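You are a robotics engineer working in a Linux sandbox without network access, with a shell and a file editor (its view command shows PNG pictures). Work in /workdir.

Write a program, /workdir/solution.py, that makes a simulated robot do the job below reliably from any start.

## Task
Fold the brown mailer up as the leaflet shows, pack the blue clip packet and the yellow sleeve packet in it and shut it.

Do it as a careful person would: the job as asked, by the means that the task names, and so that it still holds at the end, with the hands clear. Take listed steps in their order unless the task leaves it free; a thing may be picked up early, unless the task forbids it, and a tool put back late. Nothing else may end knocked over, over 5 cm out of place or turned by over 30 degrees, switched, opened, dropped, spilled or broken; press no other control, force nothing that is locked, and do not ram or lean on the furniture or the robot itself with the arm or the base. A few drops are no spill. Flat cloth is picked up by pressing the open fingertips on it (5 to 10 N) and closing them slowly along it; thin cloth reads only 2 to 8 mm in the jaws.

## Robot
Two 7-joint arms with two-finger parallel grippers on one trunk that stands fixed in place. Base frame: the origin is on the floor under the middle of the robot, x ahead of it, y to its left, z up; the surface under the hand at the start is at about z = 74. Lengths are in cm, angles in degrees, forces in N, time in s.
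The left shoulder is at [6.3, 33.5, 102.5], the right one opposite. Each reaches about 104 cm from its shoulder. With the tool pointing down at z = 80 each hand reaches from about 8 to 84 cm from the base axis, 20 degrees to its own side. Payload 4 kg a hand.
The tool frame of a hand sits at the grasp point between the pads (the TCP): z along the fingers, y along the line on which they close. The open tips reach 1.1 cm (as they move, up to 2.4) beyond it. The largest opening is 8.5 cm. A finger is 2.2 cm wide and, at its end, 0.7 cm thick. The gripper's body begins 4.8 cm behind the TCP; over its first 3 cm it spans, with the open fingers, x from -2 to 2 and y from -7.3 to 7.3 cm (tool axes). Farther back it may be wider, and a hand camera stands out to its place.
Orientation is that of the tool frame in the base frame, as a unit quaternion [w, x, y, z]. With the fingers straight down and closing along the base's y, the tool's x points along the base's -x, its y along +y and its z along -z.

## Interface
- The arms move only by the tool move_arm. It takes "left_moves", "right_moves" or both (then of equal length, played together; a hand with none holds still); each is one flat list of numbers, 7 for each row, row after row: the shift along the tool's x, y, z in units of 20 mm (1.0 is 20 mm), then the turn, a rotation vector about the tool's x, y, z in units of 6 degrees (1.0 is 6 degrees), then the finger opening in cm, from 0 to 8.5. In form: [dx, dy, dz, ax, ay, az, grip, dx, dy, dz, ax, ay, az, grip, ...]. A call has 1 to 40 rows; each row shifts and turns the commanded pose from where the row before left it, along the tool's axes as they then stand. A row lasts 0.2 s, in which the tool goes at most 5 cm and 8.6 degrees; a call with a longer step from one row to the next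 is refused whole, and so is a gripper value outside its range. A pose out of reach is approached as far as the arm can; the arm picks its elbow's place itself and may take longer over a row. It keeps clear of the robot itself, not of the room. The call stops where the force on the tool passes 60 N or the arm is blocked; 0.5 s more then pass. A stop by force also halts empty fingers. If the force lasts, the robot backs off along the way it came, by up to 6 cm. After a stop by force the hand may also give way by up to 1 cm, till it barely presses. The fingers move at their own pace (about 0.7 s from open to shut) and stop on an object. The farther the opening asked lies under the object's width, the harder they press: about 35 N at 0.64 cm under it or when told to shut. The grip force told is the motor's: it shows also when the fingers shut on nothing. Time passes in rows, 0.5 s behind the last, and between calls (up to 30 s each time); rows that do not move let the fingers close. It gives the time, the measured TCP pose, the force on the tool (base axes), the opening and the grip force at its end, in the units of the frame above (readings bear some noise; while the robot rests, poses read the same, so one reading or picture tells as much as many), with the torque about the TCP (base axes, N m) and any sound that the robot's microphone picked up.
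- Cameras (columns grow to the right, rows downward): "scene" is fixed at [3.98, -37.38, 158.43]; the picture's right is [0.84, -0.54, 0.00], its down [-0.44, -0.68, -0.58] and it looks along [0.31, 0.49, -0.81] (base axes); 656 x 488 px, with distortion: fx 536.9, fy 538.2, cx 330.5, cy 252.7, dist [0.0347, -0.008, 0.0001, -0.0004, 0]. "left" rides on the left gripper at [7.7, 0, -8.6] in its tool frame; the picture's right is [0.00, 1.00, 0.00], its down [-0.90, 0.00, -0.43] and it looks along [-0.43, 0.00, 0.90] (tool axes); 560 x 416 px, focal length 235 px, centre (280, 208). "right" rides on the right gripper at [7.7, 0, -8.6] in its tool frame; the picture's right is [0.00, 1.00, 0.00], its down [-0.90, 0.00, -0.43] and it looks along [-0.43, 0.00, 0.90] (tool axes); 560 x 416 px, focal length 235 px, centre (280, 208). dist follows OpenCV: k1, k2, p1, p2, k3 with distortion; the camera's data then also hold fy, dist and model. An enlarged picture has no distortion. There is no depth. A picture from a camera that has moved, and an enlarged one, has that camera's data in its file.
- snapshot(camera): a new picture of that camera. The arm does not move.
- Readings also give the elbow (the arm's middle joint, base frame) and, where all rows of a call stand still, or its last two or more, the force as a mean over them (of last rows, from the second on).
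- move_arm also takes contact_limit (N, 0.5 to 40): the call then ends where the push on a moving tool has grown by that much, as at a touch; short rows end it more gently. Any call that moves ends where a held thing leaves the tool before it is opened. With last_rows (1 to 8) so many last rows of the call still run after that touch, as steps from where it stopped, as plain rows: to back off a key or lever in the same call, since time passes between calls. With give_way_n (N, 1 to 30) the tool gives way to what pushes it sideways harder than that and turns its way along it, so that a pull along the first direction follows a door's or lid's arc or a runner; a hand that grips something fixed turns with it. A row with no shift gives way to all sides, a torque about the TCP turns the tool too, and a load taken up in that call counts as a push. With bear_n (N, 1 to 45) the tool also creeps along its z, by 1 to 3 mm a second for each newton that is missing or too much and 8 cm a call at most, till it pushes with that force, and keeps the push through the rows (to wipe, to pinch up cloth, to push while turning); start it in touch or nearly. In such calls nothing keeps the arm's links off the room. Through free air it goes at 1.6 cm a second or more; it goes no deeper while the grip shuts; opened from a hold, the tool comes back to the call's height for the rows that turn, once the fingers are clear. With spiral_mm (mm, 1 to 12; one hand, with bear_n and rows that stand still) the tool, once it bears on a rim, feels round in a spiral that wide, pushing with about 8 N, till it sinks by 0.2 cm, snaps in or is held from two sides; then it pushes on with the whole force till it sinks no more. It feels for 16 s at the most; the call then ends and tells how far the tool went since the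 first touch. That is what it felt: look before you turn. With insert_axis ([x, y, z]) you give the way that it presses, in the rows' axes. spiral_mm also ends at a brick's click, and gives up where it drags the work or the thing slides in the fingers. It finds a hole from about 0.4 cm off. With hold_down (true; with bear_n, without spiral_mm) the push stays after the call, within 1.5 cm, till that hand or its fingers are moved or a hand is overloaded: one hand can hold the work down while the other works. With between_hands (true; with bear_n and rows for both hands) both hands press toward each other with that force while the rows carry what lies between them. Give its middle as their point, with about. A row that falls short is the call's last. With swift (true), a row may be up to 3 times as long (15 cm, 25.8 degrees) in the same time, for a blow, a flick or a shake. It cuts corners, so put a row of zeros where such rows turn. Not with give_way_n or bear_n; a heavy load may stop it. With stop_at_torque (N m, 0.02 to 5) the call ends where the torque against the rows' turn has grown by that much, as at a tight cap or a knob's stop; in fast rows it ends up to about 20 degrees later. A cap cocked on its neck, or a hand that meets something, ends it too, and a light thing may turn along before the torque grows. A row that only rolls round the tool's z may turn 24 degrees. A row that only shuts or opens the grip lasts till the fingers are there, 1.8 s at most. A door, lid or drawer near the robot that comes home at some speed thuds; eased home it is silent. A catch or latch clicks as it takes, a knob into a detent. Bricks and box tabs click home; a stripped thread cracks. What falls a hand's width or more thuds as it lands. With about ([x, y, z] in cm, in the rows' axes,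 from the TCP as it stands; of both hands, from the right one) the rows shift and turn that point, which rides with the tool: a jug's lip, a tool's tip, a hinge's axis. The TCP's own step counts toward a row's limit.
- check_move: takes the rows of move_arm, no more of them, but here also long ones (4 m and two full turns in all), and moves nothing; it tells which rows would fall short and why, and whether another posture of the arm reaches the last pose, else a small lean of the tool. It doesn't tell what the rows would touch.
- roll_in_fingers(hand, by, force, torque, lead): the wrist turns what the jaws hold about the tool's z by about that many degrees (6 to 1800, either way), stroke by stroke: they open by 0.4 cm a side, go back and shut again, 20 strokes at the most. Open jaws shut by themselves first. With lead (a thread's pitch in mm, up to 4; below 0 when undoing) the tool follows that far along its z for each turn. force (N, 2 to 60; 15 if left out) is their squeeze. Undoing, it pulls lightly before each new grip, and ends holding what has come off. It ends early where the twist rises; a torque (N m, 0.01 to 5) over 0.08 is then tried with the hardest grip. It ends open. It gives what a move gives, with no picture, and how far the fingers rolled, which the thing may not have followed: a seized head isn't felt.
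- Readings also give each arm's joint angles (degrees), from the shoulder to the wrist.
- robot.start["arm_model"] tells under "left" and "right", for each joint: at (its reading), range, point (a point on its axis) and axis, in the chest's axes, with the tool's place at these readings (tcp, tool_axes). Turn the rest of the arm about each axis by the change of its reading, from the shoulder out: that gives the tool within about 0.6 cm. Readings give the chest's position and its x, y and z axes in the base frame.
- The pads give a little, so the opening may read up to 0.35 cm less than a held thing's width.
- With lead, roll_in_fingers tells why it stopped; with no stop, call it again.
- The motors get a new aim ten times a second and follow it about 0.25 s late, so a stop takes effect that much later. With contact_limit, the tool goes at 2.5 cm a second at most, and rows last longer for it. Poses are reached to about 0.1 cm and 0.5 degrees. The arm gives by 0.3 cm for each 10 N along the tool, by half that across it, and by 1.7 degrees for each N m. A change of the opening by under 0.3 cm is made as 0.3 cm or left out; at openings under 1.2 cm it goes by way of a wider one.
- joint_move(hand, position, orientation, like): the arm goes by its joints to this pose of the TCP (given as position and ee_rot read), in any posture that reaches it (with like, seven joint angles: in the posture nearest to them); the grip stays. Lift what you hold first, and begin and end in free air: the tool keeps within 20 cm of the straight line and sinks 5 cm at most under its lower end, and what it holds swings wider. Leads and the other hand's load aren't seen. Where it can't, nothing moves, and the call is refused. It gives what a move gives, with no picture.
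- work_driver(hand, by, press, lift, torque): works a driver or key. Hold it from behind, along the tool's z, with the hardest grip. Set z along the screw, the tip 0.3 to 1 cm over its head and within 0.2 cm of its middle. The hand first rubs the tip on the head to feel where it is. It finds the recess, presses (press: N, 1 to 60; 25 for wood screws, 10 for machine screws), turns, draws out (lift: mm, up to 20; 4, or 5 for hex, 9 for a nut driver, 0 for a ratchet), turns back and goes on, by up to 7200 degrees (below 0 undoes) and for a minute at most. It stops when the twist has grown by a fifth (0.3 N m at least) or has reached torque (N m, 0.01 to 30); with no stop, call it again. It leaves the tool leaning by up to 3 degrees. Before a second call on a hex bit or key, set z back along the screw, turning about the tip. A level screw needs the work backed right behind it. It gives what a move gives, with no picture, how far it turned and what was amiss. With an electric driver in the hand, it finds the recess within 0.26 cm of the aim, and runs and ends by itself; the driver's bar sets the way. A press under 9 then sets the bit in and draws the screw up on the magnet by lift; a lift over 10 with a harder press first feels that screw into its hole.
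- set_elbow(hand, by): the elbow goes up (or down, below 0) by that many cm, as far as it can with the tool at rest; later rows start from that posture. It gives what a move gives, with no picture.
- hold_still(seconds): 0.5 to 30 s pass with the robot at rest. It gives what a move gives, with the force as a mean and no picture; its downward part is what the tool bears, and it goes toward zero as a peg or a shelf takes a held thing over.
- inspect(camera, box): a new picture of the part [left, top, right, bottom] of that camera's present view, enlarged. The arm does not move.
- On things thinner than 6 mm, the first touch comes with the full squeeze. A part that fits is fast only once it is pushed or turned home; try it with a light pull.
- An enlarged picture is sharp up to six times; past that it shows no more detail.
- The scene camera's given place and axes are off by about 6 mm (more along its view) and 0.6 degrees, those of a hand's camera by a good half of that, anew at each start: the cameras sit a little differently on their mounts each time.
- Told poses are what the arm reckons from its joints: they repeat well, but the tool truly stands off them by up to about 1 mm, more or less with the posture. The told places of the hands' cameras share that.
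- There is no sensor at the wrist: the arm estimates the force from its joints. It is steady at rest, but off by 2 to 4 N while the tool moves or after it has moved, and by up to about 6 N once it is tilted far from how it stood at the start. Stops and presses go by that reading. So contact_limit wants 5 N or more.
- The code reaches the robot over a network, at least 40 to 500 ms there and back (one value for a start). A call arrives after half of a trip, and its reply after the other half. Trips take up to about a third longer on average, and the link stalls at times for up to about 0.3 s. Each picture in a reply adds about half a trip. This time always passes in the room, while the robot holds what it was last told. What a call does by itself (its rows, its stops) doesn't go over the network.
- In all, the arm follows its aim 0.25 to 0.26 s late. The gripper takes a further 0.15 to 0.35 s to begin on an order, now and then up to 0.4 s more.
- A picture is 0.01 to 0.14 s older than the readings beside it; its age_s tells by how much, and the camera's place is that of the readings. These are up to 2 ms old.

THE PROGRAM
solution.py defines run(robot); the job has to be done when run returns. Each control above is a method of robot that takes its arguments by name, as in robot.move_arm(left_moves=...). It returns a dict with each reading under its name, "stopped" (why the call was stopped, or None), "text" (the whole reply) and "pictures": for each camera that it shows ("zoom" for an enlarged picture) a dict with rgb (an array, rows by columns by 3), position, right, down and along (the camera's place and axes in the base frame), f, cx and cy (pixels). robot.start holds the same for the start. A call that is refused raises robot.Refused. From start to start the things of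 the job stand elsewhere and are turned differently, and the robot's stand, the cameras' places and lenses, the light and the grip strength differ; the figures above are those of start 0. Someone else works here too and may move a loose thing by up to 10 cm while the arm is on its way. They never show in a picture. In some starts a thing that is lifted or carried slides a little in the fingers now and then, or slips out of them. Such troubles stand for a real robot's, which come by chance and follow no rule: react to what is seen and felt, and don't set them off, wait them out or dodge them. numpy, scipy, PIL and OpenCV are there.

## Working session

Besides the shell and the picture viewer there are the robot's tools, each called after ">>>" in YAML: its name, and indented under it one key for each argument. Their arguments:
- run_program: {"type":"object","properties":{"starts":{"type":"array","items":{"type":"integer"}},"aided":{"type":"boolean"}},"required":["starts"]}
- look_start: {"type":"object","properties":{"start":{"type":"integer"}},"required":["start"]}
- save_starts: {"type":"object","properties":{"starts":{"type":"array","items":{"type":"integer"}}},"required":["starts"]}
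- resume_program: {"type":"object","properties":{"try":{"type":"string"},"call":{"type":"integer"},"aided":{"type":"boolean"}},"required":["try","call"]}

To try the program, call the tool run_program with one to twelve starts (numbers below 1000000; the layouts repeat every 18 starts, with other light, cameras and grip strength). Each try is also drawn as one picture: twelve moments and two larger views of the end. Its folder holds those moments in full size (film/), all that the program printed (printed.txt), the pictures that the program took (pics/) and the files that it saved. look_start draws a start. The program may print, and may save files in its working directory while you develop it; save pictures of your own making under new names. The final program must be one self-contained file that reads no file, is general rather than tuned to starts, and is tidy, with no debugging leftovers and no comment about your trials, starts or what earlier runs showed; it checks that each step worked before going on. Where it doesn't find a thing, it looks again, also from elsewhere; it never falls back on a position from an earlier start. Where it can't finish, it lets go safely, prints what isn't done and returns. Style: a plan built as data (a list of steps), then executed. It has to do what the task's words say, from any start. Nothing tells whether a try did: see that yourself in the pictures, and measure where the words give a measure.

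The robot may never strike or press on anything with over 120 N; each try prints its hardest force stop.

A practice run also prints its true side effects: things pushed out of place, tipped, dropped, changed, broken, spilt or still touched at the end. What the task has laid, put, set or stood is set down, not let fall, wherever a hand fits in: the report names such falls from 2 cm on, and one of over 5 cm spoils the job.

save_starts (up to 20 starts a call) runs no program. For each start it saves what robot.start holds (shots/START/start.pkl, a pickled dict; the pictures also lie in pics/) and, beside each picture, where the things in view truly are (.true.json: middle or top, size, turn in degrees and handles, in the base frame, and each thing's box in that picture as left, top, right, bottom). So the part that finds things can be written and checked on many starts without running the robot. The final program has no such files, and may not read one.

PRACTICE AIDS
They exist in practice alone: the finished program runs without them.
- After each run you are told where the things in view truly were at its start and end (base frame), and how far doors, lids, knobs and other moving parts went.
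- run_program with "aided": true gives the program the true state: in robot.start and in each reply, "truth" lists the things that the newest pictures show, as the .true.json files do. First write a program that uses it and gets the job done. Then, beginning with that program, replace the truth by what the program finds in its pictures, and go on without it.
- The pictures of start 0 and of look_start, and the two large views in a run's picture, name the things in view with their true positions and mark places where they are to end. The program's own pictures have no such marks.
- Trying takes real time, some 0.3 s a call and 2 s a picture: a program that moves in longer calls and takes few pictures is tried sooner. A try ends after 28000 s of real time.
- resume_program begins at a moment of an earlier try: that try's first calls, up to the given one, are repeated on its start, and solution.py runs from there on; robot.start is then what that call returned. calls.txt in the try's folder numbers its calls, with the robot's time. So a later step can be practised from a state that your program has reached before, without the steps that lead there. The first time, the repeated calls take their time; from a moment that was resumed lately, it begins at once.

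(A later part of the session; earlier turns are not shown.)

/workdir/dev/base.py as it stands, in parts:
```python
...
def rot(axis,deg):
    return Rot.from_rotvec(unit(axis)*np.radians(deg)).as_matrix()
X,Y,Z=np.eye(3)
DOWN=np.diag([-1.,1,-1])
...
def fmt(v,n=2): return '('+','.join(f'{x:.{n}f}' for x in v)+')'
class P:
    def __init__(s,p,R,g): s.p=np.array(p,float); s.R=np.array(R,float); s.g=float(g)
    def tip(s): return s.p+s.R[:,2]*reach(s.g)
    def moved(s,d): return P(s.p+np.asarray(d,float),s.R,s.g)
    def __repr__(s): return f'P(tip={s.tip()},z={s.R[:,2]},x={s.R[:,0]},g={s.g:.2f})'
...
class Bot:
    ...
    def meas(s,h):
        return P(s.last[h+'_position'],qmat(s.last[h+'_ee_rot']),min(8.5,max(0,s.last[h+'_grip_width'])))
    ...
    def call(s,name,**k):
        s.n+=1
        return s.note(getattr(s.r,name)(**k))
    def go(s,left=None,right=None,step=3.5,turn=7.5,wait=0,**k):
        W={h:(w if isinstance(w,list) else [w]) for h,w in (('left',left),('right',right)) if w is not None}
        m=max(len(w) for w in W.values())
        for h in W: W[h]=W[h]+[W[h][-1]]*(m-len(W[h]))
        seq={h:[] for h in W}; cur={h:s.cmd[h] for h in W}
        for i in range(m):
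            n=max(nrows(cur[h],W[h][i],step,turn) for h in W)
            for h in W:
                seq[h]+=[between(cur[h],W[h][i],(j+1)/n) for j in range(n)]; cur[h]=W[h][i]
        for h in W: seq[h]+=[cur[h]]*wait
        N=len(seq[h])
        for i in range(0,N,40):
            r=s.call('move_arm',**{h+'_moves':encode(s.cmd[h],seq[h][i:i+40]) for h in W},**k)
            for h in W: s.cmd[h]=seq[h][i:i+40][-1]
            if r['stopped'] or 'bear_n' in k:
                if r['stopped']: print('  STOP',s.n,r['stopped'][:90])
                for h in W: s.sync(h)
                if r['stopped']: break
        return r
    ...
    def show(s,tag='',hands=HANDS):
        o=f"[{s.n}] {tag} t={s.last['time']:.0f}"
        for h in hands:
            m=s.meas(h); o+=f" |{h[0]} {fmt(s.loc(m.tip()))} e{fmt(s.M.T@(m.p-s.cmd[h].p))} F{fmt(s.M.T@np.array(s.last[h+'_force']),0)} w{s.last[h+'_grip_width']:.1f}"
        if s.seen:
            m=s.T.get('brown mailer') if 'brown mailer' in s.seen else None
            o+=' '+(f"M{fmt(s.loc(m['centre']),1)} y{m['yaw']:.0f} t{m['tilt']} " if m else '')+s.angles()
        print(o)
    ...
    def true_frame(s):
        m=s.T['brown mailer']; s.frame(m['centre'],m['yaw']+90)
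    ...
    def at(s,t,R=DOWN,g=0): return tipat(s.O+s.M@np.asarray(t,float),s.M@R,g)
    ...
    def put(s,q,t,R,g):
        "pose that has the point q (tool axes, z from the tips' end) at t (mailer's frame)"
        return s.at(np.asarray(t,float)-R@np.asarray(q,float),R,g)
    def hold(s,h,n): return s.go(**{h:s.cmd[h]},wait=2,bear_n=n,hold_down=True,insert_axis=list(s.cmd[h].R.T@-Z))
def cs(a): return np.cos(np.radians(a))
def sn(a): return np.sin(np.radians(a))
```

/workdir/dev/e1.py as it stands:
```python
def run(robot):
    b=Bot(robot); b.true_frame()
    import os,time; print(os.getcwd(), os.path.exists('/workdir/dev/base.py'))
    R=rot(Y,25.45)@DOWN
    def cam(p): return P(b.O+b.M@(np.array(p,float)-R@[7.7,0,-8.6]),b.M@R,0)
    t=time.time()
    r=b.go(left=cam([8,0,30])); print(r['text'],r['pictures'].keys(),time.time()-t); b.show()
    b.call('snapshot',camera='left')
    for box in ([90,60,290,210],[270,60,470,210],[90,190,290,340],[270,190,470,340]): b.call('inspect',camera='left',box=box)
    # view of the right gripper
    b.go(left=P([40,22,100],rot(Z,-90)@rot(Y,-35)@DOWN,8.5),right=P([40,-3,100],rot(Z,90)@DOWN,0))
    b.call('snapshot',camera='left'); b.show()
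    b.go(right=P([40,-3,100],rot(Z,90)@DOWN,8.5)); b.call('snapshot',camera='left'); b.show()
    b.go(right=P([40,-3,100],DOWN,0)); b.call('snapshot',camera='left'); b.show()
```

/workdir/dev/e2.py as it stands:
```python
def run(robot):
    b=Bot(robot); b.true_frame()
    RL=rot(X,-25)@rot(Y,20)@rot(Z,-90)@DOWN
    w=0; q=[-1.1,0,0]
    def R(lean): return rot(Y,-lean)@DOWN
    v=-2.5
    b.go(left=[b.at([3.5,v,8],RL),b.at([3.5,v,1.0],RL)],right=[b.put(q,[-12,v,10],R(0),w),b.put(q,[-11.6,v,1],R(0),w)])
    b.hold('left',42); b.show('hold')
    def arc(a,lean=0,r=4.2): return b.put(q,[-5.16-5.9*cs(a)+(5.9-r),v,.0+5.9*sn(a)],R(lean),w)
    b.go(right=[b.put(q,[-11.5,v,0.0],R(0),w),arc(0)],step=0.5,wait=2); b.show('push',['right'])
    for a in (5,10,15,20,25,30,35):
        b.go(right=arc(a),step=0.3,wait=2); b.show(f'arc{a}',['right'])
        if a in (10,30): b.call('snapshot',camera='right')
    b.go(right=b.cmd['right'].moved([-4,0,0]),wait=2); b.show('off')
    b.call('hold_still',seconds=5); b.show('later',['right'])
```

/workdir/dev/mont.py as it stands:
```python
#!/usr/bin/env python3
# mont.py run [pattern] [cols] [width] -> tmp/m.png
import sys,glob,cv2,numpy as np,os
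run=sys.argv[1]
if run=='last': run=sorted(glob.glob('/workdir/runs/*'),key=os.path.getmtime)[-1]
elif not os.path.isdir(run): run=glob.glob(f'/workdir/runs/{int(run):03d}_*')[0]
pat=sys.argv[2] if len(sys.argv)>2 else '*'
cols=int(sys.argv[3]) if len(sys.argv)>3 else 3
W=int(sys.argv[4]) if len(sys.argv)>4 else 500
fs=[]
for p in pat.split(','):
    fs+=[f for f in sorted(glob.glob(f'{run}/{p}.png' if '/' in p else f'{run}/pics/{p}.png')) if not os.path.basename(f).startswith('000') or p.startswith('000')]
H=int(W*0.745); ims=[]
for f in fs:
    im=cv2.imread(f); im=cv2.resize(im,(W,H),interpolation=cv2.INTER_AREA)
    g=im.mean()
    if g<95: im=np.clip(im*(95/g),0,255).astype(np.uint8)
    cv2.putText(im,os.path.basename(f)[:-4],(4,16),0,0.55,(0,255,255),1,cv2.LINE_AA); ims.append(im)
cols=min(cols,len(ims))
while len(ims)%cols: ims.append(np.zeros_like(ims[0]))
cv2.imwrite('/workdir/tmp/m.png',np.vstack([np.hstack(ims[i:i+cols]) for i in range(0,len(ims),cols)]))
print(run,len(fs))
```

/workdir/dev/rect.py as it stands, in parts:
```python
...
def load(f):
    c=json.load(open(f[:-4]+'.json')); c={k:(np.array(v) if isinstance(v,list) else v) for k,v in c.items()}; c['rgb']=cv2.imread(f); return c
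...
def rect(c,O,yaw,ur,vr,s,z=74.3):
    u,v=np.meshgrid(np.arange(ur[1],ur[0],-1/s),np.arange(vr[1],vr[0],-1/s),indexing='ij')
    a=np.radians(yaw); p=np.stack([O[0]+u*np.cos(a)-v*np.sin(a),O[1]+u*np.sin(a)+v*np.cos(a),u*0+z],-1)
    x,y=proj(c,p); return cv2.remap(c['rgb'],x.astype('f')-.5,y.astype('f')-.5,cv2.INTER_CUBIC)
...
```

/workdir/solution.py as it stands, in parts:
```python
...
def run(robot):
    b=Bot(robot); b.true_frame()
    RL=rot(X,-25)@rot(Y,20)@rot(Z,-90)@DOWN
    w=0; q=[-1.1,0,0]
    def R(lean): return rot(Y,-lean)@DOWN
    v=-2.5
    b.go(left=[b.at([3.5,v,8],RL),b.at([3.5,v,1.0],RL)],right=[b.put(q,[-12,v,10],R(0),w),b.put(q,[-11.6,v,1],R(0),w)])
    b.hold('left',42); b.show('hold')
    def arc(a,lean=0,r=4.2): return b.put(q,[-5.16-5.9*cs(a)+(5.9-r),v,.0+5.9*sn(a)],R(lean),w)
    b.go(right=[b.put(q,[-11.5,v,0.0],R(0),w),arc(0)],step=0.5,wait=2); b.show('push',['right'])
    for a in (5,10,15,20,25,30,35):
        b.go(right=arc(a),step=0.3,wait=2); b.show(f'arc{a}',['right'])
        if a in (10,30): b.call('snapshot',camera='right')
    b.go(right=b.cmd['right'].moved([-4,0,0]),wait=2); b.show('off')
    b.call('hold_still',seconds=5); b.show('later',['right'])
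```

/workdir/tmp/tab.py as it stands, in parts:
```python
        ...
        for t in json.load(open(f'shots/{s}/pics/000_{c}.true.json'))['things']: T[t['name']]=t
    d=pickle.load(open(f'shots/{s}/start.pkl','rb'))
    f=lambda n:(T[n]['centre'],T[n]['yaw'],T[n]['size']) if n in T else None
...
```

```bash
cd /workdir; cat runs/012_start10/calls.txt | head -4; ls runs/012_start10/film; dev/mont.py last 'film/0[0-5]*' 3 600
```

```text
1 3.1 s move_arm
2 4.9 s move_arm
3 7.7 s move_arm
4 9.2 s move_arm
00_0s.png
01_0s.png
02_8s.png
03_8s.png
04_13s.png
05_13s.png
06_19s.png
07_19s.png
08_27s.png
09_27s.png
10_27s.png
11_27s.png
/workdir/runs/012_start10 6
```

View /workdir/tmp/m.png

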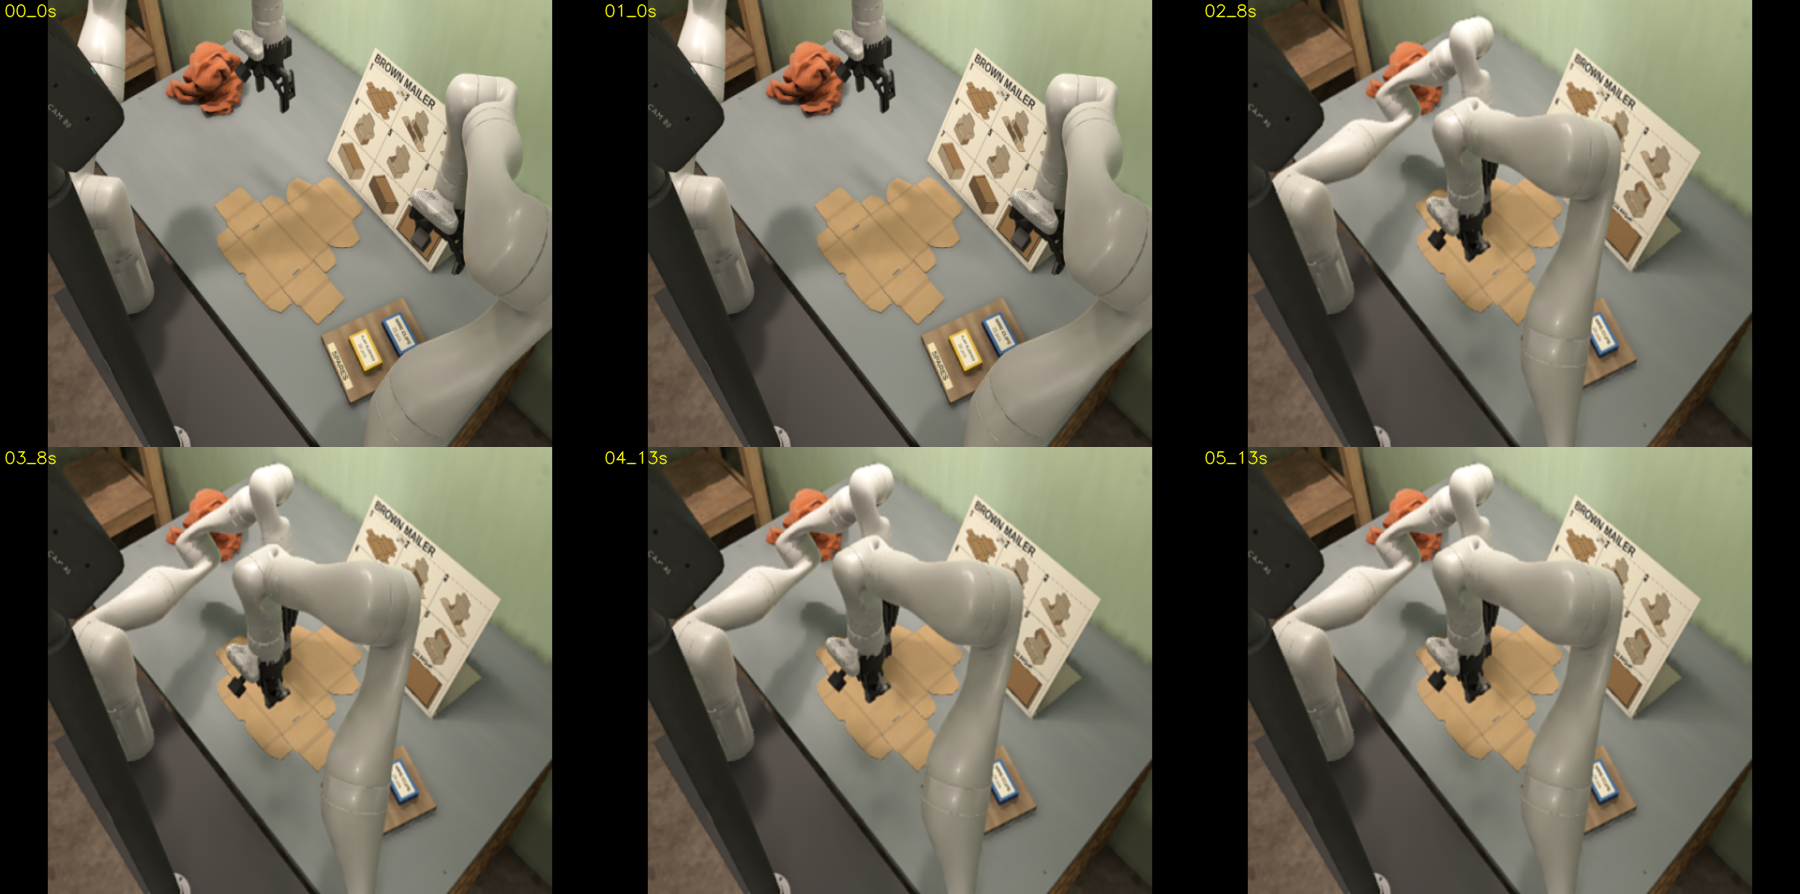

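```bash
cd /workdir; python3 - <<'E'
s=open('dev/base.py').read()
s=s.replace("""            if r['stopped'] or 'bear_n' in k:""","""            odd=[l for l in r['text'].split('\\n') if not l.startswith(('time','left_','right_','chest','left joints','right joints'))]
            if odd and not r['stopped']: print('  NOTE',s.n,' / '.join(odd)[:330])
            if not r['stopped'] and 'bear_n' not in k and max(np.linalg.norm(s.meas(h).p-s.cmd[h].p) for h in W)>2.5:
                s.show('SHORT'); print({h:s.last[h+'_joint angles'] for h in W}); raise Quit
            if r['stopped'] or 'bear_n' in k:""")
s=s.replace("class P:","class Quit(Exception): pass\nclass P:")
open('dev/base.py','w').write(s)
E
cat > dev/tail.py <<'E'
def run(robot):
    try: main(Bot(robot))
    except Quit: pass
E
cat > mk.sh <<'E'
#!/bin/bash
cd /workdir; cat dev/base.py "$@" dev/tail.py > solution.py; python3 -m py_compile solution.py
E
sed -i 's/^def run(robot):/def main(b):/; s/b=Bot(robot); //; s/RL=rot(X,-25)@rot(Y,20)@rot(Z,-90)@DOWN/RL=rot(X,-35)@rot(Y,15)@DOWN/' dev/e2.py; ./mk.sh dev/e2.py
```

```text
(no output)
```

>>> run_program:
  starts: [10]
  aided: true

```text
start 10: the program ran to its end; ended at 27 s after 14 calls; force stops 0; side effects: mailer is still touched; picture: runs/013_start10/film.png
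truly, at the start (base frame, cm): brown mailer middle [39.0, 18.6, 74.1], turned -91.0 degrees; blue clip packet middle [45.9, -17.6, 76.2], turned -109.0 degrees; brown mailer inside top [39.4, 18.6, 74.3], turned -91.0 degrees; yellow sleeve packet middle [37.4, -14.7, 76.2], turned -109.0 degrees; brown mailer left lid wing middle [55.2, 28.3, 74.1], turned to 0.0 degrees (shut 90.0, open 0.0); brown mailer left back ear middle [47.1, 29.3, 74.1], turned to 0.0 degrees (shut 90.0, open 0.0); spares work board middle [40.7, -15.8, 74.7], turned -109.0 degrees; brown mailer left wall top middle [39.2, 33.7, 74.1], turned to -0.0 degrees (shut 90.0, open 0.0); brown mailer left inner wall middle [39.3, 36.9, 74.1], turned to -0.0 degrees (shut 90.0, open 0.0); brown mailer left outer wall middle [39.2, 30.4, 74.1], turned to -0.0 degrees (shut 90.0, open 0.0); brown mailer lid middle [55.1, 18.4, 74.1], turned to -0.0 degrees (shut 90.0, open 0.0); brown mailer back wall middle [47.2, 18.5, 74.1], turned to -0.0 degrees (shut 90.0, open 0.0); brown mailer tuck flap middle [62.7, 18.3, 74.1], turned to -0.0 degrees (shut 90.0, open 0.0); brown mailer left front ear middle [31.2, 29.5, 74.1], turned to -0.0 degrees (shut 90.0, open 0.0); brown mailer right inner wall middle [38.8, 0.4, 74.1], turned to -0.0 degrees (shut 90.0, open 0.0); brown mailer right wall top middle [38.8, 3.6, 74.1], turned to -0.0 degrees (shut 90.0, open 0.0)
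truly, at the end (base frame, cm): brown mailer middle [39.6, 18.6, 74.1], turned -91.0 degrees; blue clip packet middle [45.9, -17.6, 76.2], turned -109.0 degrees; brown mailer inside top [40.0, 18.6, 74.3], turned -91.0 degrees; yellow sleeve packet middle [37.4, -14.7, 76.2], turned -109.0 degrees; brown mailer back wall middle [47.7, 18.5, 74.2], turned to 0.4 degrees (shut 90.0, open 0.0); brown mailer front wall middle [31.5, 18.7, 74.2], turned to 0.1 degrees (shut 90.0, open 0.0); brown mailer right back ear middle [47.4, 7.7, 74.2], turned to 0.1 degrees (shut 90.0, open 0.0); brown mailer right outer wall middle [39.4, 6.8, 74.2], turned to 0.5 degrees (shut 90.0, open 0.0); brown mailer right front ear middle [31.4, 8.0, 74.2], turned to 0.0 degrees (shut 90.0, open 0.0); brown mailer lid middle [55.6, 18.3, 74.2], turned to -0.1 degrees (shut 90.0, open 0.0); brown mailer left back ear middle [47.7, 29.2, 74.2], turned to 0.3 degrees (shut 90.0, open 0.0); brown mailer left outer wall middle [39.8, 30.4, 74.2], turned to 0.2 degrees (shut 90.0, open 0.0); brown mailer right wall top middle [39.3, 3.5, 74.2], turned to -0.0 degrees (shut 90.0, open 0.0); brown mailer right lid wing middle [55.5, 8.5, 74.2], turned to -0.0 degrees (shut 90.0, open 0.0); brown mailer left front ear middle [31.8, 29.5, 74.2], turned to 0.0 degrees (shut 90.0, open 0.0); brown mailer left lid wing middle [55.8, 28.2, 74.2], turned to -0.0 degrees (shut 90.0, open 0.0)
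truly, parts that move: brown mailer left lid wing turns from 90 (shut) to 0 (open) degrees: 0 at the start, 0 to 0 on the way, -0 at the end; brown mailer left back ear turns from 90 (shut) to 0 (open) degrees: 0 at the start, 0 to 0.3 on the way, 0.3 at the end; brown mailer left wall top turns from 90 (shut) to 0 (open) degrees: -0 at the start, -0 to -0 on the way, -0 at the end; brown mailer left inner wall turns from 90 (shut) to 0 (open) degrees: -0 at the start, -0 to -0 on the way, -0 at the end; brown mailer left outer wall turns from 90 (shut) to 0 (open) degrees: -0 at the start, -0 to 0.2 on the way, 0.2 at the end; brown mailer lid turns from 90 (shut) to 0 (open) degrees: -0 at the start, -0.2 to -0 on the way, -0.1 at the end; brown mailer back wall turns from 90 (shut) to 0 (open) degrees: -0 at the start, -0 to 0.4 on the way, 0.4 at the end; brown mailer tuck flap turns from 90 (shut) to 0 (open) degrees: -0 at the start, -0 to -0 on the way, -0 at the end
[2] hold t=5 |l (3.43,-2.53,0.54) e(0.00,0.00,0.00) F(-4,3,31) w0.0 |r (-12.72,-2.48,1.00) e(-0.02,0.02,-0.00) F(-1,-0,-0) w0.0 M(0.0,0.0,0.1) y-91 t0 
[3] push t=8 |r (-11.62,-2.40,0.05) e(-1.12,0.10,0.05) F(-14,-1,2) w0.0 M(0.5,0.0,0.1) y-91 t0 ROW=0
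[4] arc5 t=10 |r (-11.59,-2.43,0.33) e(-1.10,0.07,-0.19) F(-13,0,-1) w0.0 M(0.5,0.0,0.1) y-91 t0 FW=3 ROW=0
[5] arc10 t=11 |r (-11.50,-2.45,0.91) e(-1.08,0.05,-0.12) F(-13,0,-2) w0.0 M(0.5,0.0,0.2) y-91 t0 FW=8 ROW=0
[7] arc15 t=13 |r (-11.40,-2.45,1.37) e(-1.09,0.05,-0.16) F(-14,-1,-2) w0.0 M(0.6,0.0,0.2) y-91 t0 FW=12 ROW=0
[8] arc20 t=15 |r (-10.16,-2.49,2.03) e(-0.05,0.00,0.01) F(0,-0,-0) w0.0 M(0.6,0.0,0.1) y-91 t0 ROW=0
[9] arc25 t=16 |r (-9.96,-2.51,2.56) e(-0.05,-0.01,0.06) F(-0,-1,-1) w0.0 M(0.6,0.0,0.1) y-91 t0 ROW=0
[10] arc30 t=18 |r (-9.68,-2.46,2.95) e(-0.01,0.03,-0.00) F(-0,-0,-1) w0.0 M(0.6,0.0,0.1) y-91 t0 ROW=0
[12] arc35 t=20 |r (-9.40,-2.46,3.45) e(-0.01,0.04,0.06) F(-0,-1,-1) w0.0 M(0.6,0.0,0.1) y-91 t0 ROW=0
[13] off t=21 |l (3.94,-2.58,0.55) e(0.47,-0.03,0.00) F(2,1,40) w0.0 |r (-13.40,-2.53,3.45) e(-0.02,0.04,0.06) F(-1,0,0) w0.0 M(0.6,0.0,0.1) y-91 t0 ROW=0
[14] later t=27 |r (-13.41,-2.54,3.43) e(-0.02,0.03,0.04) F(-1,0,0) w0.0 M(0.6,0.0,0.1) y-91 t0 ROW=0
```

```bash
cd /workdir; cat > dev/e2.py <<'E'
def main(b):
    b.true_frame()
    RL=rot(X,-35)@rot(Y,15)@DOWN
    w=0; q=[-1.1,0,0]
    def R(lean): return rot(Y,-lean)@DOWN
    v=-2.5
    b.go(left=[b.at([3.5,v,8],RL),b.at([3.5,v,1.0],RL)],right=[b.put(q,[-12,v,10],R(0),w),b.put(q,[-11.6,v,1],R(0),w)])
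    b.hold('left',35)
    for step,over,z0,l0,l1 in [(1.0,.9,-.1,0,0),(1.0,.9,-.2,0,-15),(1.0,.9,-.2,0,15),(3,.9,-.2,0,0),(1.0,.5,-.2,0,0),(1.0,.9,-.2,-15,-15)]:
        b.true_frame()
        def arc(a): return b.put(q,[-5.16-5.9*cs(a)+over,v,z0+5.9*sn(a)],R(l0+(l1-l0)*a/36),w)
        b.go(right=[b.put(q,[-11.8,v,1.0],R(l0),w),b.put(q,[-11.6,v,0.0],R(l0),w),b.put(q,[-11.3,v,z0],R(l0),w),arc(0)],step=1,wait=1); b.show(f'push {step,over,z0,l0,l1}',['right'])
        b.go(right=[arc(a) for a in ((9,18,27,36) if step==1 else (18,36))],step=step*1.1); b.show('up',['right'])
        b.go(right=b.cmd['right'].moved([-4,0,0]),wait=1); b.show('off',['right'])
        if b.T['brown mailer front wall']['now']>6: break
E
./mk.sh dev/e2.py
```

```text
(no output)
```

>>> run_program:
  starts: [10]
  aided: true

```text
start 10: the program ran to its end; ended at 22 s after 11 calls; force stops 0; side effects: mailer is still touched; picture: runs/014_start10/film.png
truly, at the start (base frame, cm): brown mailer middle [39.0, 18.6, 74.1], turned -91.0 degrees; blue clip packet middle [45.9, -17.6, 76.2], turned -109.0 degrees; brown mailer inside top [39.4, 18.6, 74.3], turned -91.0 degrees; yellow sleeve packet middle [37.4, -14.7, 76.2], turned -109.0 degrees; brown mailer left lid wing middle [55.2, 28.3, 74.1], turned to 0.0 degrees (shut 90.0, open 0.0); brown mailer left back ear middle [47.1, 29.3, 74.1], turned to 0.0 degrees (shut 90.0, open 0.0); spares work board middle [40.7, -15.8, 74.7], turned -109.0 degrees; brown mailer left wall top middle [39.2, 33.7, 74.1], turned to -0.0 degrees (shut 90.0, open 0.0); brown mailer left inner wall middle [39.3, 36.9, 74.1], turned to -0.0 degrees (shut 90.0, open 0.0); brown mailer left outer wall middle [39.2, 30.4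, 74.1], turned to -0.0 degrees (shut 90.0, open 0.0); brown mailer lid middle [55.1, 18.4, 74.1], turned to -0.0 degrees (shut 90.0, open 0.0); brown mailer back wall middle [47.2, 18.5, 74.1], turned to -0.0 degrees (shut 90.0, open 0.0); brown mailer tuck flap middle [62.7, 18.3, 74.1], turned to -0.0 degrees (shut 90.0, open 0.0); brown mailer left front ear middle [31.2, 29.5, 74.1], turned to -0.0 degrees (shut 90.0, open 0.0); brown mailer right inner wall middle [38.8, 0.4, 74.1], turned to -0.0 degrees (shut 90.0, open 0.0); brown mailer right wall top middle [38.8, 3.6, 74.1], turned to -0.0 degrees (shut 90.0, open 0.0)
truly, at the end (base frame, cm): brown mailer middle [39.5, 18.5, 74.1], turned -90.0 degrees; blue clip packet middle [45.9, -17.6, 76.2], turned -109.0 degrees; brown mailer inside top [39.9, 18.5, 74.3], turned -90.0 degrees; yellow sleeve packet middle [37.4, -14.7, 76.2], turned -109.0 degrees; brown mailer back wall middle [47.6, 18.5, 74.2], turned to 0.4 degrees (shut 90.0, open 0.0); brown mailer front wall middle [31.5, 18.6, 74.7], turned to 9.9 degrees (shut 90.0, open 0.0); brown mailer right back ear middle [47.4, 7.7, 74.2], turned to 0.1 degrees (shut 90.0, open 0.0); brown mailer right outer wall middle [39.4, 6.7, 74.2], turned to 0.8 degrees (shut 90.0, open 0.0); brown mailer right front ear middle [31.5, 7.8, 74.6], turned to 0.0 degrees (shut 90.0, open 0.0); brown mailer lid middle [55.5, 18.4, 74.2], turned to -0.0 degrees (shut 90.0, open 0.0); brown mailer left back ear middle [47.5, 29.2, 74.2], turned to 0.1 degrees (shut 90.0, open 0.0); brown mailer left outer wall middle [39.5, 30.3, 74.2], turned to 0.6 degrees (shut 90.0, open 0.0); brown mailer right wall top middle [39.4, 3.4, 74.2], turned to -0.0 degrees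 (shut 90.0, open 0.0); brown mailer right lid wing middle [55.5, 8.6, 74.2], turned to 0.0 degrees (shut 90.0, open 0.0); brown mailer left front ear middle [31.6, 29.3, 74.6], turned to -0.0 degrees (shut 90.0, open 0.0); brown mailer left lid wing middle [55.6, 28.3, 74.2], turned to -0.0 degrees (shut 90.0, open 0.0)
truly, parts that move: brown mailer left lid wing turns from 90 (shut) to 0 (open) degrees: 0 at the start, 0 to 0 on the way, -0 at the end; brown mailer left back ear turns from 90 (shut) to 0 (open) degrees: 0 at the start, 0 to 0.1 on the way, 0.1 at the end; brown mailer left wall top turns from 90 (shut) to 0 (open) degrees: -0 at the start, -0 to -0 on the way, -0 at the end; brown mailer left inner wall turns from 90 (shut) to 0 (open) degrees: -0 at the start, -0 to -0 on the way, -0 at the end; brown mailer left outer wall turns from 90 (shut) to 0 (open) degrees: -0 at the start, -0 to 0.6 on the way, 0.6 at the end; brown mailer lid turns from 90 (shut) to 0 (open) degrees: -0 at the start, -0.1 to -0 on the way, -0 at the end; brown mailer back wall turns from 90 (shut) to 0 (open) degrees: -0 at the start, -0 to 0.5 on the way, 0.4 at the end; brown mailer tuck flap turns from 90 (shut) to 0 (open) degrees: -0 at the start, -0 to -0 on the way, -0 at the end
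[3] push (1.0, 0.9, -0.1, 0, 0) t=8 |r (-12.06,-2.46,0.03) e(-0.79,0.05,0.13) F(-10,-2,4) w0.0 M(0.1,0.0,0.1) y-91 t0 
[4] up t=9 |r (-10.13,-2.44,3.38) e(-0.02,0.06,0.01) F(-1,-0,0) w0.0 M(0.1,0.0,0.1) y-91 t0 
[5] off t=10 |r (-14.15,-2.55,3.43) e(-0.04,0.02,0.06) F(-0,1,0) w0.0 M(0.1,0.0,0.1) y-91 t0 
[6] push (1.0, 0.9, -0.2, 0, -15) t=13 |r (-12.05,-2.44,-0.01) e(-0.78,0.07,0.19) F(-12,-2,7) w0.0 M(0.1,0.0,0.1) y-91 t0 
[7] up t=15 |r (-10.16,-2.50,3.54) e(-0.07,0.00,-0.01) F(1,-0,-0) w0.0 M(0.1,0.0,0.1) y-91 t0 
[8] off t=16 |r (-14.15,-2.53,3.57) e(-0.07,0.04,0.02) F(0,-1,-0) w0.0 M(0.1,0.0,0.1) y-90 t0 
[9] push (1.0, 0.9, -0.2, 0, 15) t=19 |r (-12.12,-2.37,0.01) e(-0.83,0.13,0.21) F(-11,-0,6) w0.0 M(0.0,-0.1,0.1) y-90 t0 
[10] up t=20 |r (-10.96,-2.42,2.91) e(-0.84,0.08,-0.06) F(-12,-2,2) w0.0 M(0.3,-0.1,0.1) y-90 t0 BW=0 FW=32 LOW=1 ROW=1
[11] off t=22 |r (-14.11,-2.50,2.96) e(-0.02,0.01,-0.02) F(1,0,-0) w0.0 M(0.3,-0.1,0.1) y-90 t0 FW=10 LOW=1 ROW=1
```

```bash
cd /workdir; cat > dev/e3.py <<'E'
def main(b):
    b.true_frame()
    RL=rot(X,-30)@DOWN
    b.go(left=[b.cmd['left'].moved([0,0,2]),b.at([1.0,4,3],RL),b.at([1.0,4,1.0],RL)])
    b.hold('left',20)
    w=0; q=[-1.1,0,0]; v=-5
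    def R(lean): return rot(Y,-lean)@DOWN
    def arc(a,r=4.8): return b.put(q,[-5.16-r*cs(a)-.14*sn(a),v,.14+r*sn(a)-.14*cs(a)],R(np.clip(a-15,0,40)),w)
    b.go(right=[b.put(q,[-12,v,2],R(0),w),b.put(q,[-11.5,v,0.1],R(0),w)])
    b.go(right=[b.put(q,[-10.4,v,0.1],R(0),w),arc(15,5.1),arc(25,5),arc(35)],step=1)
    a0=35
    for a1 in (45,60,90,105,120,135):
        b.go(right=[arc(a) for a in range(a0,a1+1,5)],wait=2); b.show(f'at{a1}',['right'])
        a0=a1-40
        b.go(right=[arc(a) for a in range(a1,max(a0,15)-1,-5)],wait=2); b.show(f'back',['right'])
        a0=max(a0,15)
    b.call('hold_still',seconds=20); b.show('later')
    b.call('snapshot',camera='left')
E
./mk.sh dev/e3.py
```

```text
(no output)
```

>>> resume_program:
  try: "014_start10"
  call: 11
  aided: true

```text
start 10: the program ran to its end; ended at 87 s after 18 calls; force stops 0; side effects: mailer is still touched; mailer front is still touched; picture: runs/015_start10/film.png
truly, at the start (base frame, cm): brown mailer middle [39.0, 18.6, 74.1], turned -91.0 degrees; blue clip packet middle [45.9, -17.6, 76.2], turned -109.0 degrees; brown mailer inside top [39.4, 18.6, 74.3], turned -91.0 degrees; yellow sleeve packet middle [37.4, -14.7, 76.2], turned -109.0 degrees; brown mailer left lid wing middle [55.2, 28.3, 74.1], turned to 0.0 degrees (shut 90.0, open 0.0); brown mailer left back ear middle [47.1, 29.3, 74.1], turned to 0.0 degrees (shut 90.0, open 0.0); spares work board middle [40.7, -15.8, 74.7], turned -109.0 degrees; brown mailer left wall top middle [39.2, 33.7, 74.1], turned to -0.0 degrees (shut 90.0, open 0.0); brown mailer left inner wall middle [39.3, 36.9, 74.1], turned to -0.0 degrees (shut 90.0, open 0.0); brown mailer left outer wall middle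 [39.2, 30.4, 74.1], turned to -0.0 degrees (shut 90.0, open 0.0); brown mailer lid middle [55.1, 18.4, 74.1], turned to -0.0 degrees (shut 90.0, open 0.0); brown mailer back wall middle [47.2, 18.5, 74.1], turned to -0.0 degrees (shut 90.0, open 0.0); brown mailer tuck flap middle [62.7, 18.3, 74.1], turned to -0.0 degrees (shut 90.0, open 0.0); brown mailer left front ear middle [31.2, 29.5, 74.1], turned to -0.0 degrees (shut 90.0, open 0.0); brown mailer right inner wall middle [38.8, 0.4, 74.1], turned to -0.0 degrees (shut 90.0, open 0.0); brown mailer right wall top middle [38.8, 3.6, 74.1], turned to -0.0 degrees (shut 90.0, open 0.0)
truly, at the end (base frame, cm): brown mailer middle [39.9, 18.5, 74.1], turned -88.0 degrees; blue clip packet middle [45.9, -17.6, 76.2], turned -109.0 degrees; brown mailer inside top [40.3, 18.5, 74.3], turned -88.0 degrees; yellow sleeve packet middle [37.4, -14.7, 76.2], turned -109.0 degrees; brown mailer front wall middle [34.6, 18.2, 77.1], turned to 86.2 degrees (shut 90.0, open 0.0); brown mailer left outer wall middle [39.4, 30.2, 74.2], turned to 0.3 degrees (shut 90.0, open 0.0); brown mailer right front ear middle [35.0, 7.5, 77.0], turned to 0.0 degrees (shut 90.0, open 0.0); brown mailer left front ear middle [34.1, 29.0, 76.9], turned to -0.0 degrees (shut 90.0, open 0.0); brown mailer back wall middle [48.0, 18.8, 74.2], turned to 0.0 degrees (shut 90.0, open 0.0); brown mailer left back ear middle [47.4, 29.5, 74.2], turned to 0.1 degrees (shut 90.0, open 0.0); brown mailer left wall top middle [39.3, 33.5, 74.2], turned to -0.0 degrees (shut 90.0, open 0.0); brown mailer right outer wall middle [40.4, 6.7, 74.2], turned to 0.0 degrees (shut 90.0, open 0.0); brown mailer left inner wall middle [39.2, 36.7, 74.2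], turned to -0.0 degrees (shut 90.0, open 0.0); brown mailer right wall top middle [40.6, 3.4, 74.2], turned to -0.0 degrees (shut 90.0, open 0.0); brown mailer left lid wing middle [55.6, 29.0, 74.2], turned to 0.0 degrees (shut 90.0, open 0.0); brown mailer lid middle [56.0, 19.1, 74.2], turned to -0.0 degrees (shut 90.0, open 0.0)
truly, parts that move: brown mailer left lid wing turns from 90 (shut) to 0 (open) degrees: 0 at the start, 0 to 0 on the way, 0 at the end; brown mailer left back ear turns from 90 (shut) to 0 (open) degrees: 0 at the start, 0 to 0.1 on the way, 0.1 at the end; brown mailer left wall top turns from 90 (shut) to 0 (open) degrees: -0 at the start, -0 to -0 on the way, -0 at the end; brown mailer left inner wall turns from 90 (shut) to 0 (open) degrees: -0 at the start, -0 to -0 on the way, -0 at the end; brown mailer left outer wall turns from 90 (shut) to 0 (open) degrees: -0 at the start, -0 to 0.6 on the way, 0.3 at the end; brown mailer lid turns from 90 (shut) to 0 (open) degrees: -0 at the start, -0.1 to -0 on the way, -0 at the end; brown mailer back wall turns from 90 (shut) to 0 (open) degrees: -0 at the start, -0 to 0.5 on the way, 0 at the end; brown mailer tuck flap turns from 90 (shut) to 0 (open) degrees: -0 at the start, -0 to -0 on the way, -0 at the end
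[5] at45 t=31 |r (-9.67,-5.00,2.89) e(-0.05,0.00,0.01) F(-4,-1,-1) w0.0 M(0.3,0.0,0.1) y-88 t0 FW=43
[6] back t=33 |r (-11.16,-5.03,1.37) e(-0.23,-0.03,0.12) F(-6,-2,3) w0.0 M(0.4,0.0,0.1) y-88 t0 FW=23
[7] at60 t=36 |r (-8.63,-4.98,3.51) e(-0.10,0.01,-0.01) F(-5,0,-2) w0.0 M(0.4,0.0,0.1) y-88 t0 FW=53
[8] back t=39 |r (-10.80,-5.03,1.60) e(0.00,-0.04,0.04) F(-3,-0,2) w0.0 M(0.4,0.0,0.1) y-88 t0 FW=28
[9] at90 t=43 |r (-6.28,-4.94,4.38) e(-0.13,0.05,0.15) F(-4,1,1) w0.0 M(0.4,0.0,0.1) y-88 t0 FW=81
[10] back t=46 |r (-9.30,-4.97,3.15) e(-0.04,0.01,0.06) F(-1,1,1) w0.0 M(0.4,0.0,0.1) y-88 t0 FW=46
[11] at105 t=50 |r (-4.96,-4.92,4.30) e(-0.06,0.07,0.20) F(-5,2,2) w0.0 M(0.4,0.0,0.1) y-88 t0 FW=96
[12] back t=53 |r (-8.15,-5.04,3.72) e(0.02,-0.04,0.01) F(0,1,0) w0.0 M(0.4,0.0,0.1) y-88 t0 FW=58
[13] at120 t=56 |r (-3.80,-4.99,3.79) e(-0.07,0.00,0.14) F(-3,2,3) w0.0 M(0.4,0.0,0.1) y-88 t0 FW=111
[14] back t=59 |r (-6.98,-4.97,4.16) e(-0.00,0.03,0.03) F(0,0,1) w0.0 M(0.4,0.0,0.1) y-88 t0 FW=73
[15] at135 t=63 |r (-2.71,-4.94,3.09) e(0.00,0.05,0.16) F(-2,3,5) w0.0 M(0.4,0.0,0.1) y-88 t0 FW=128
[16] back t=66 |r (-5.85,-4.97,4.26) e(-0.11,0.01,0.04) F(-0,0,1) w0.0 M(0.4,0.0,0.1) y-88 t0 FW=86
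[17] later t=87 |l (0.78,4.00,0.36) e(0.18,-0.07,0.01) F(3,-1,19) w0.0 |r (-5.83,-4.99,4.26) e(-0.09,-0.01,0.04) F(-0,0,1) w0.0 M(0.4,0.0,0.1) y-88 t0 FW=86
```

```bash
cd /workdir
python3 - <<'E'
import pickle,numpy as np,json,sys,cv2
sys.path.insert(0,'dev')
for s in range(18):
    d=pickle.load(open(f'shots/{s}/start.pkl','rb'))
    print(s,np.round(d['left_joint angles']).astype(int),np.round(d['right_joint angles']).astype(int))
from rect import *
ims=[]
for s in range(18):
    c=load(f'shots/{s}/pics/000_scene.png')
    im=rect(c,(0,0),0,(5,105),(-55,85),2.3,74)
    for x in range(20,105,20): cv2.line(im,(0,int((105-x)*2.3)),(999,int((105-x)*2.3)),(255,255,0),1)
    for y in range(-40,85,20): cv2.line(im,(int((85-y)*2.3),0),(int((85-y)*2.3),999),(255,255,0) if y else (0,0,255),1)
    cv2.putText(im,str(s),(3,20),0,.7,(0,255,255),2); ims.append(im)
cv2.imwrite('tmp/m.png',np.vstack([np.hstack(ims[i:i+6]) for i in (0,6,12)]))
E
```

```text
0 [  30   29   48   86  -22   75 -160] [-10  30 -46  79  22  80 144]
1 [ -6  21 -27  86  10  75 159] [-11  30 -48  77  22  83 144]
2 [-32  21 -55  84  17  84 157] [  0  34 -40  74  21  80 141]
3 [-28  29 -60  90  26  76 145] [-11  33 -48  84  25  74 141]
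4 [  29   27   51   90  -22   73 -155] [ -9  18 -45  86  13  82 144]
5 [ 17  22 -22  75   8  85 142] [-42  38 -85  91  38  86 136]
6 [-21  29 -55  83  23  80 146] [ -7  32 -46  76  22  81 142]
7 [-31  39 -61  78  34  82 151] [-25  32 -60  88  28  76 141]
8 [-23  34 -44  80  24  76 158] [ -5  34 -43  81  23  74 141]
9 [  15   19   33   85  -10   79 -162] [  8  35 -29  76  17  73 142]
10 [-42  48 -82  84  47  88 142] [-11  33 -48  84  25  75 141]
11 [  33   30   60   93  -27   72 -148] [ -1  32 -40  72  20  83 143]
12 [-31  24 -58  85  21  82 152] [-20  32 -57  86  27  77 141]
13 [-34  49 -78  81  48  87 139] [-15  16 -48  90  12  80 146]
14 [ -2  18 -37  88  11  78 144] [-40  32 -79  84  32  89 142]
15 [ -7  26 -38  78  16  81 150] [ -2  34 -39  81  22  73 142]
16 [-29  22 -54  84  18  83 155] [  1  35 -40  75  22  77 140]
17 [-19  24 -41  93  16  70 155] [ -7  31 -45  75  22  82 143]
```

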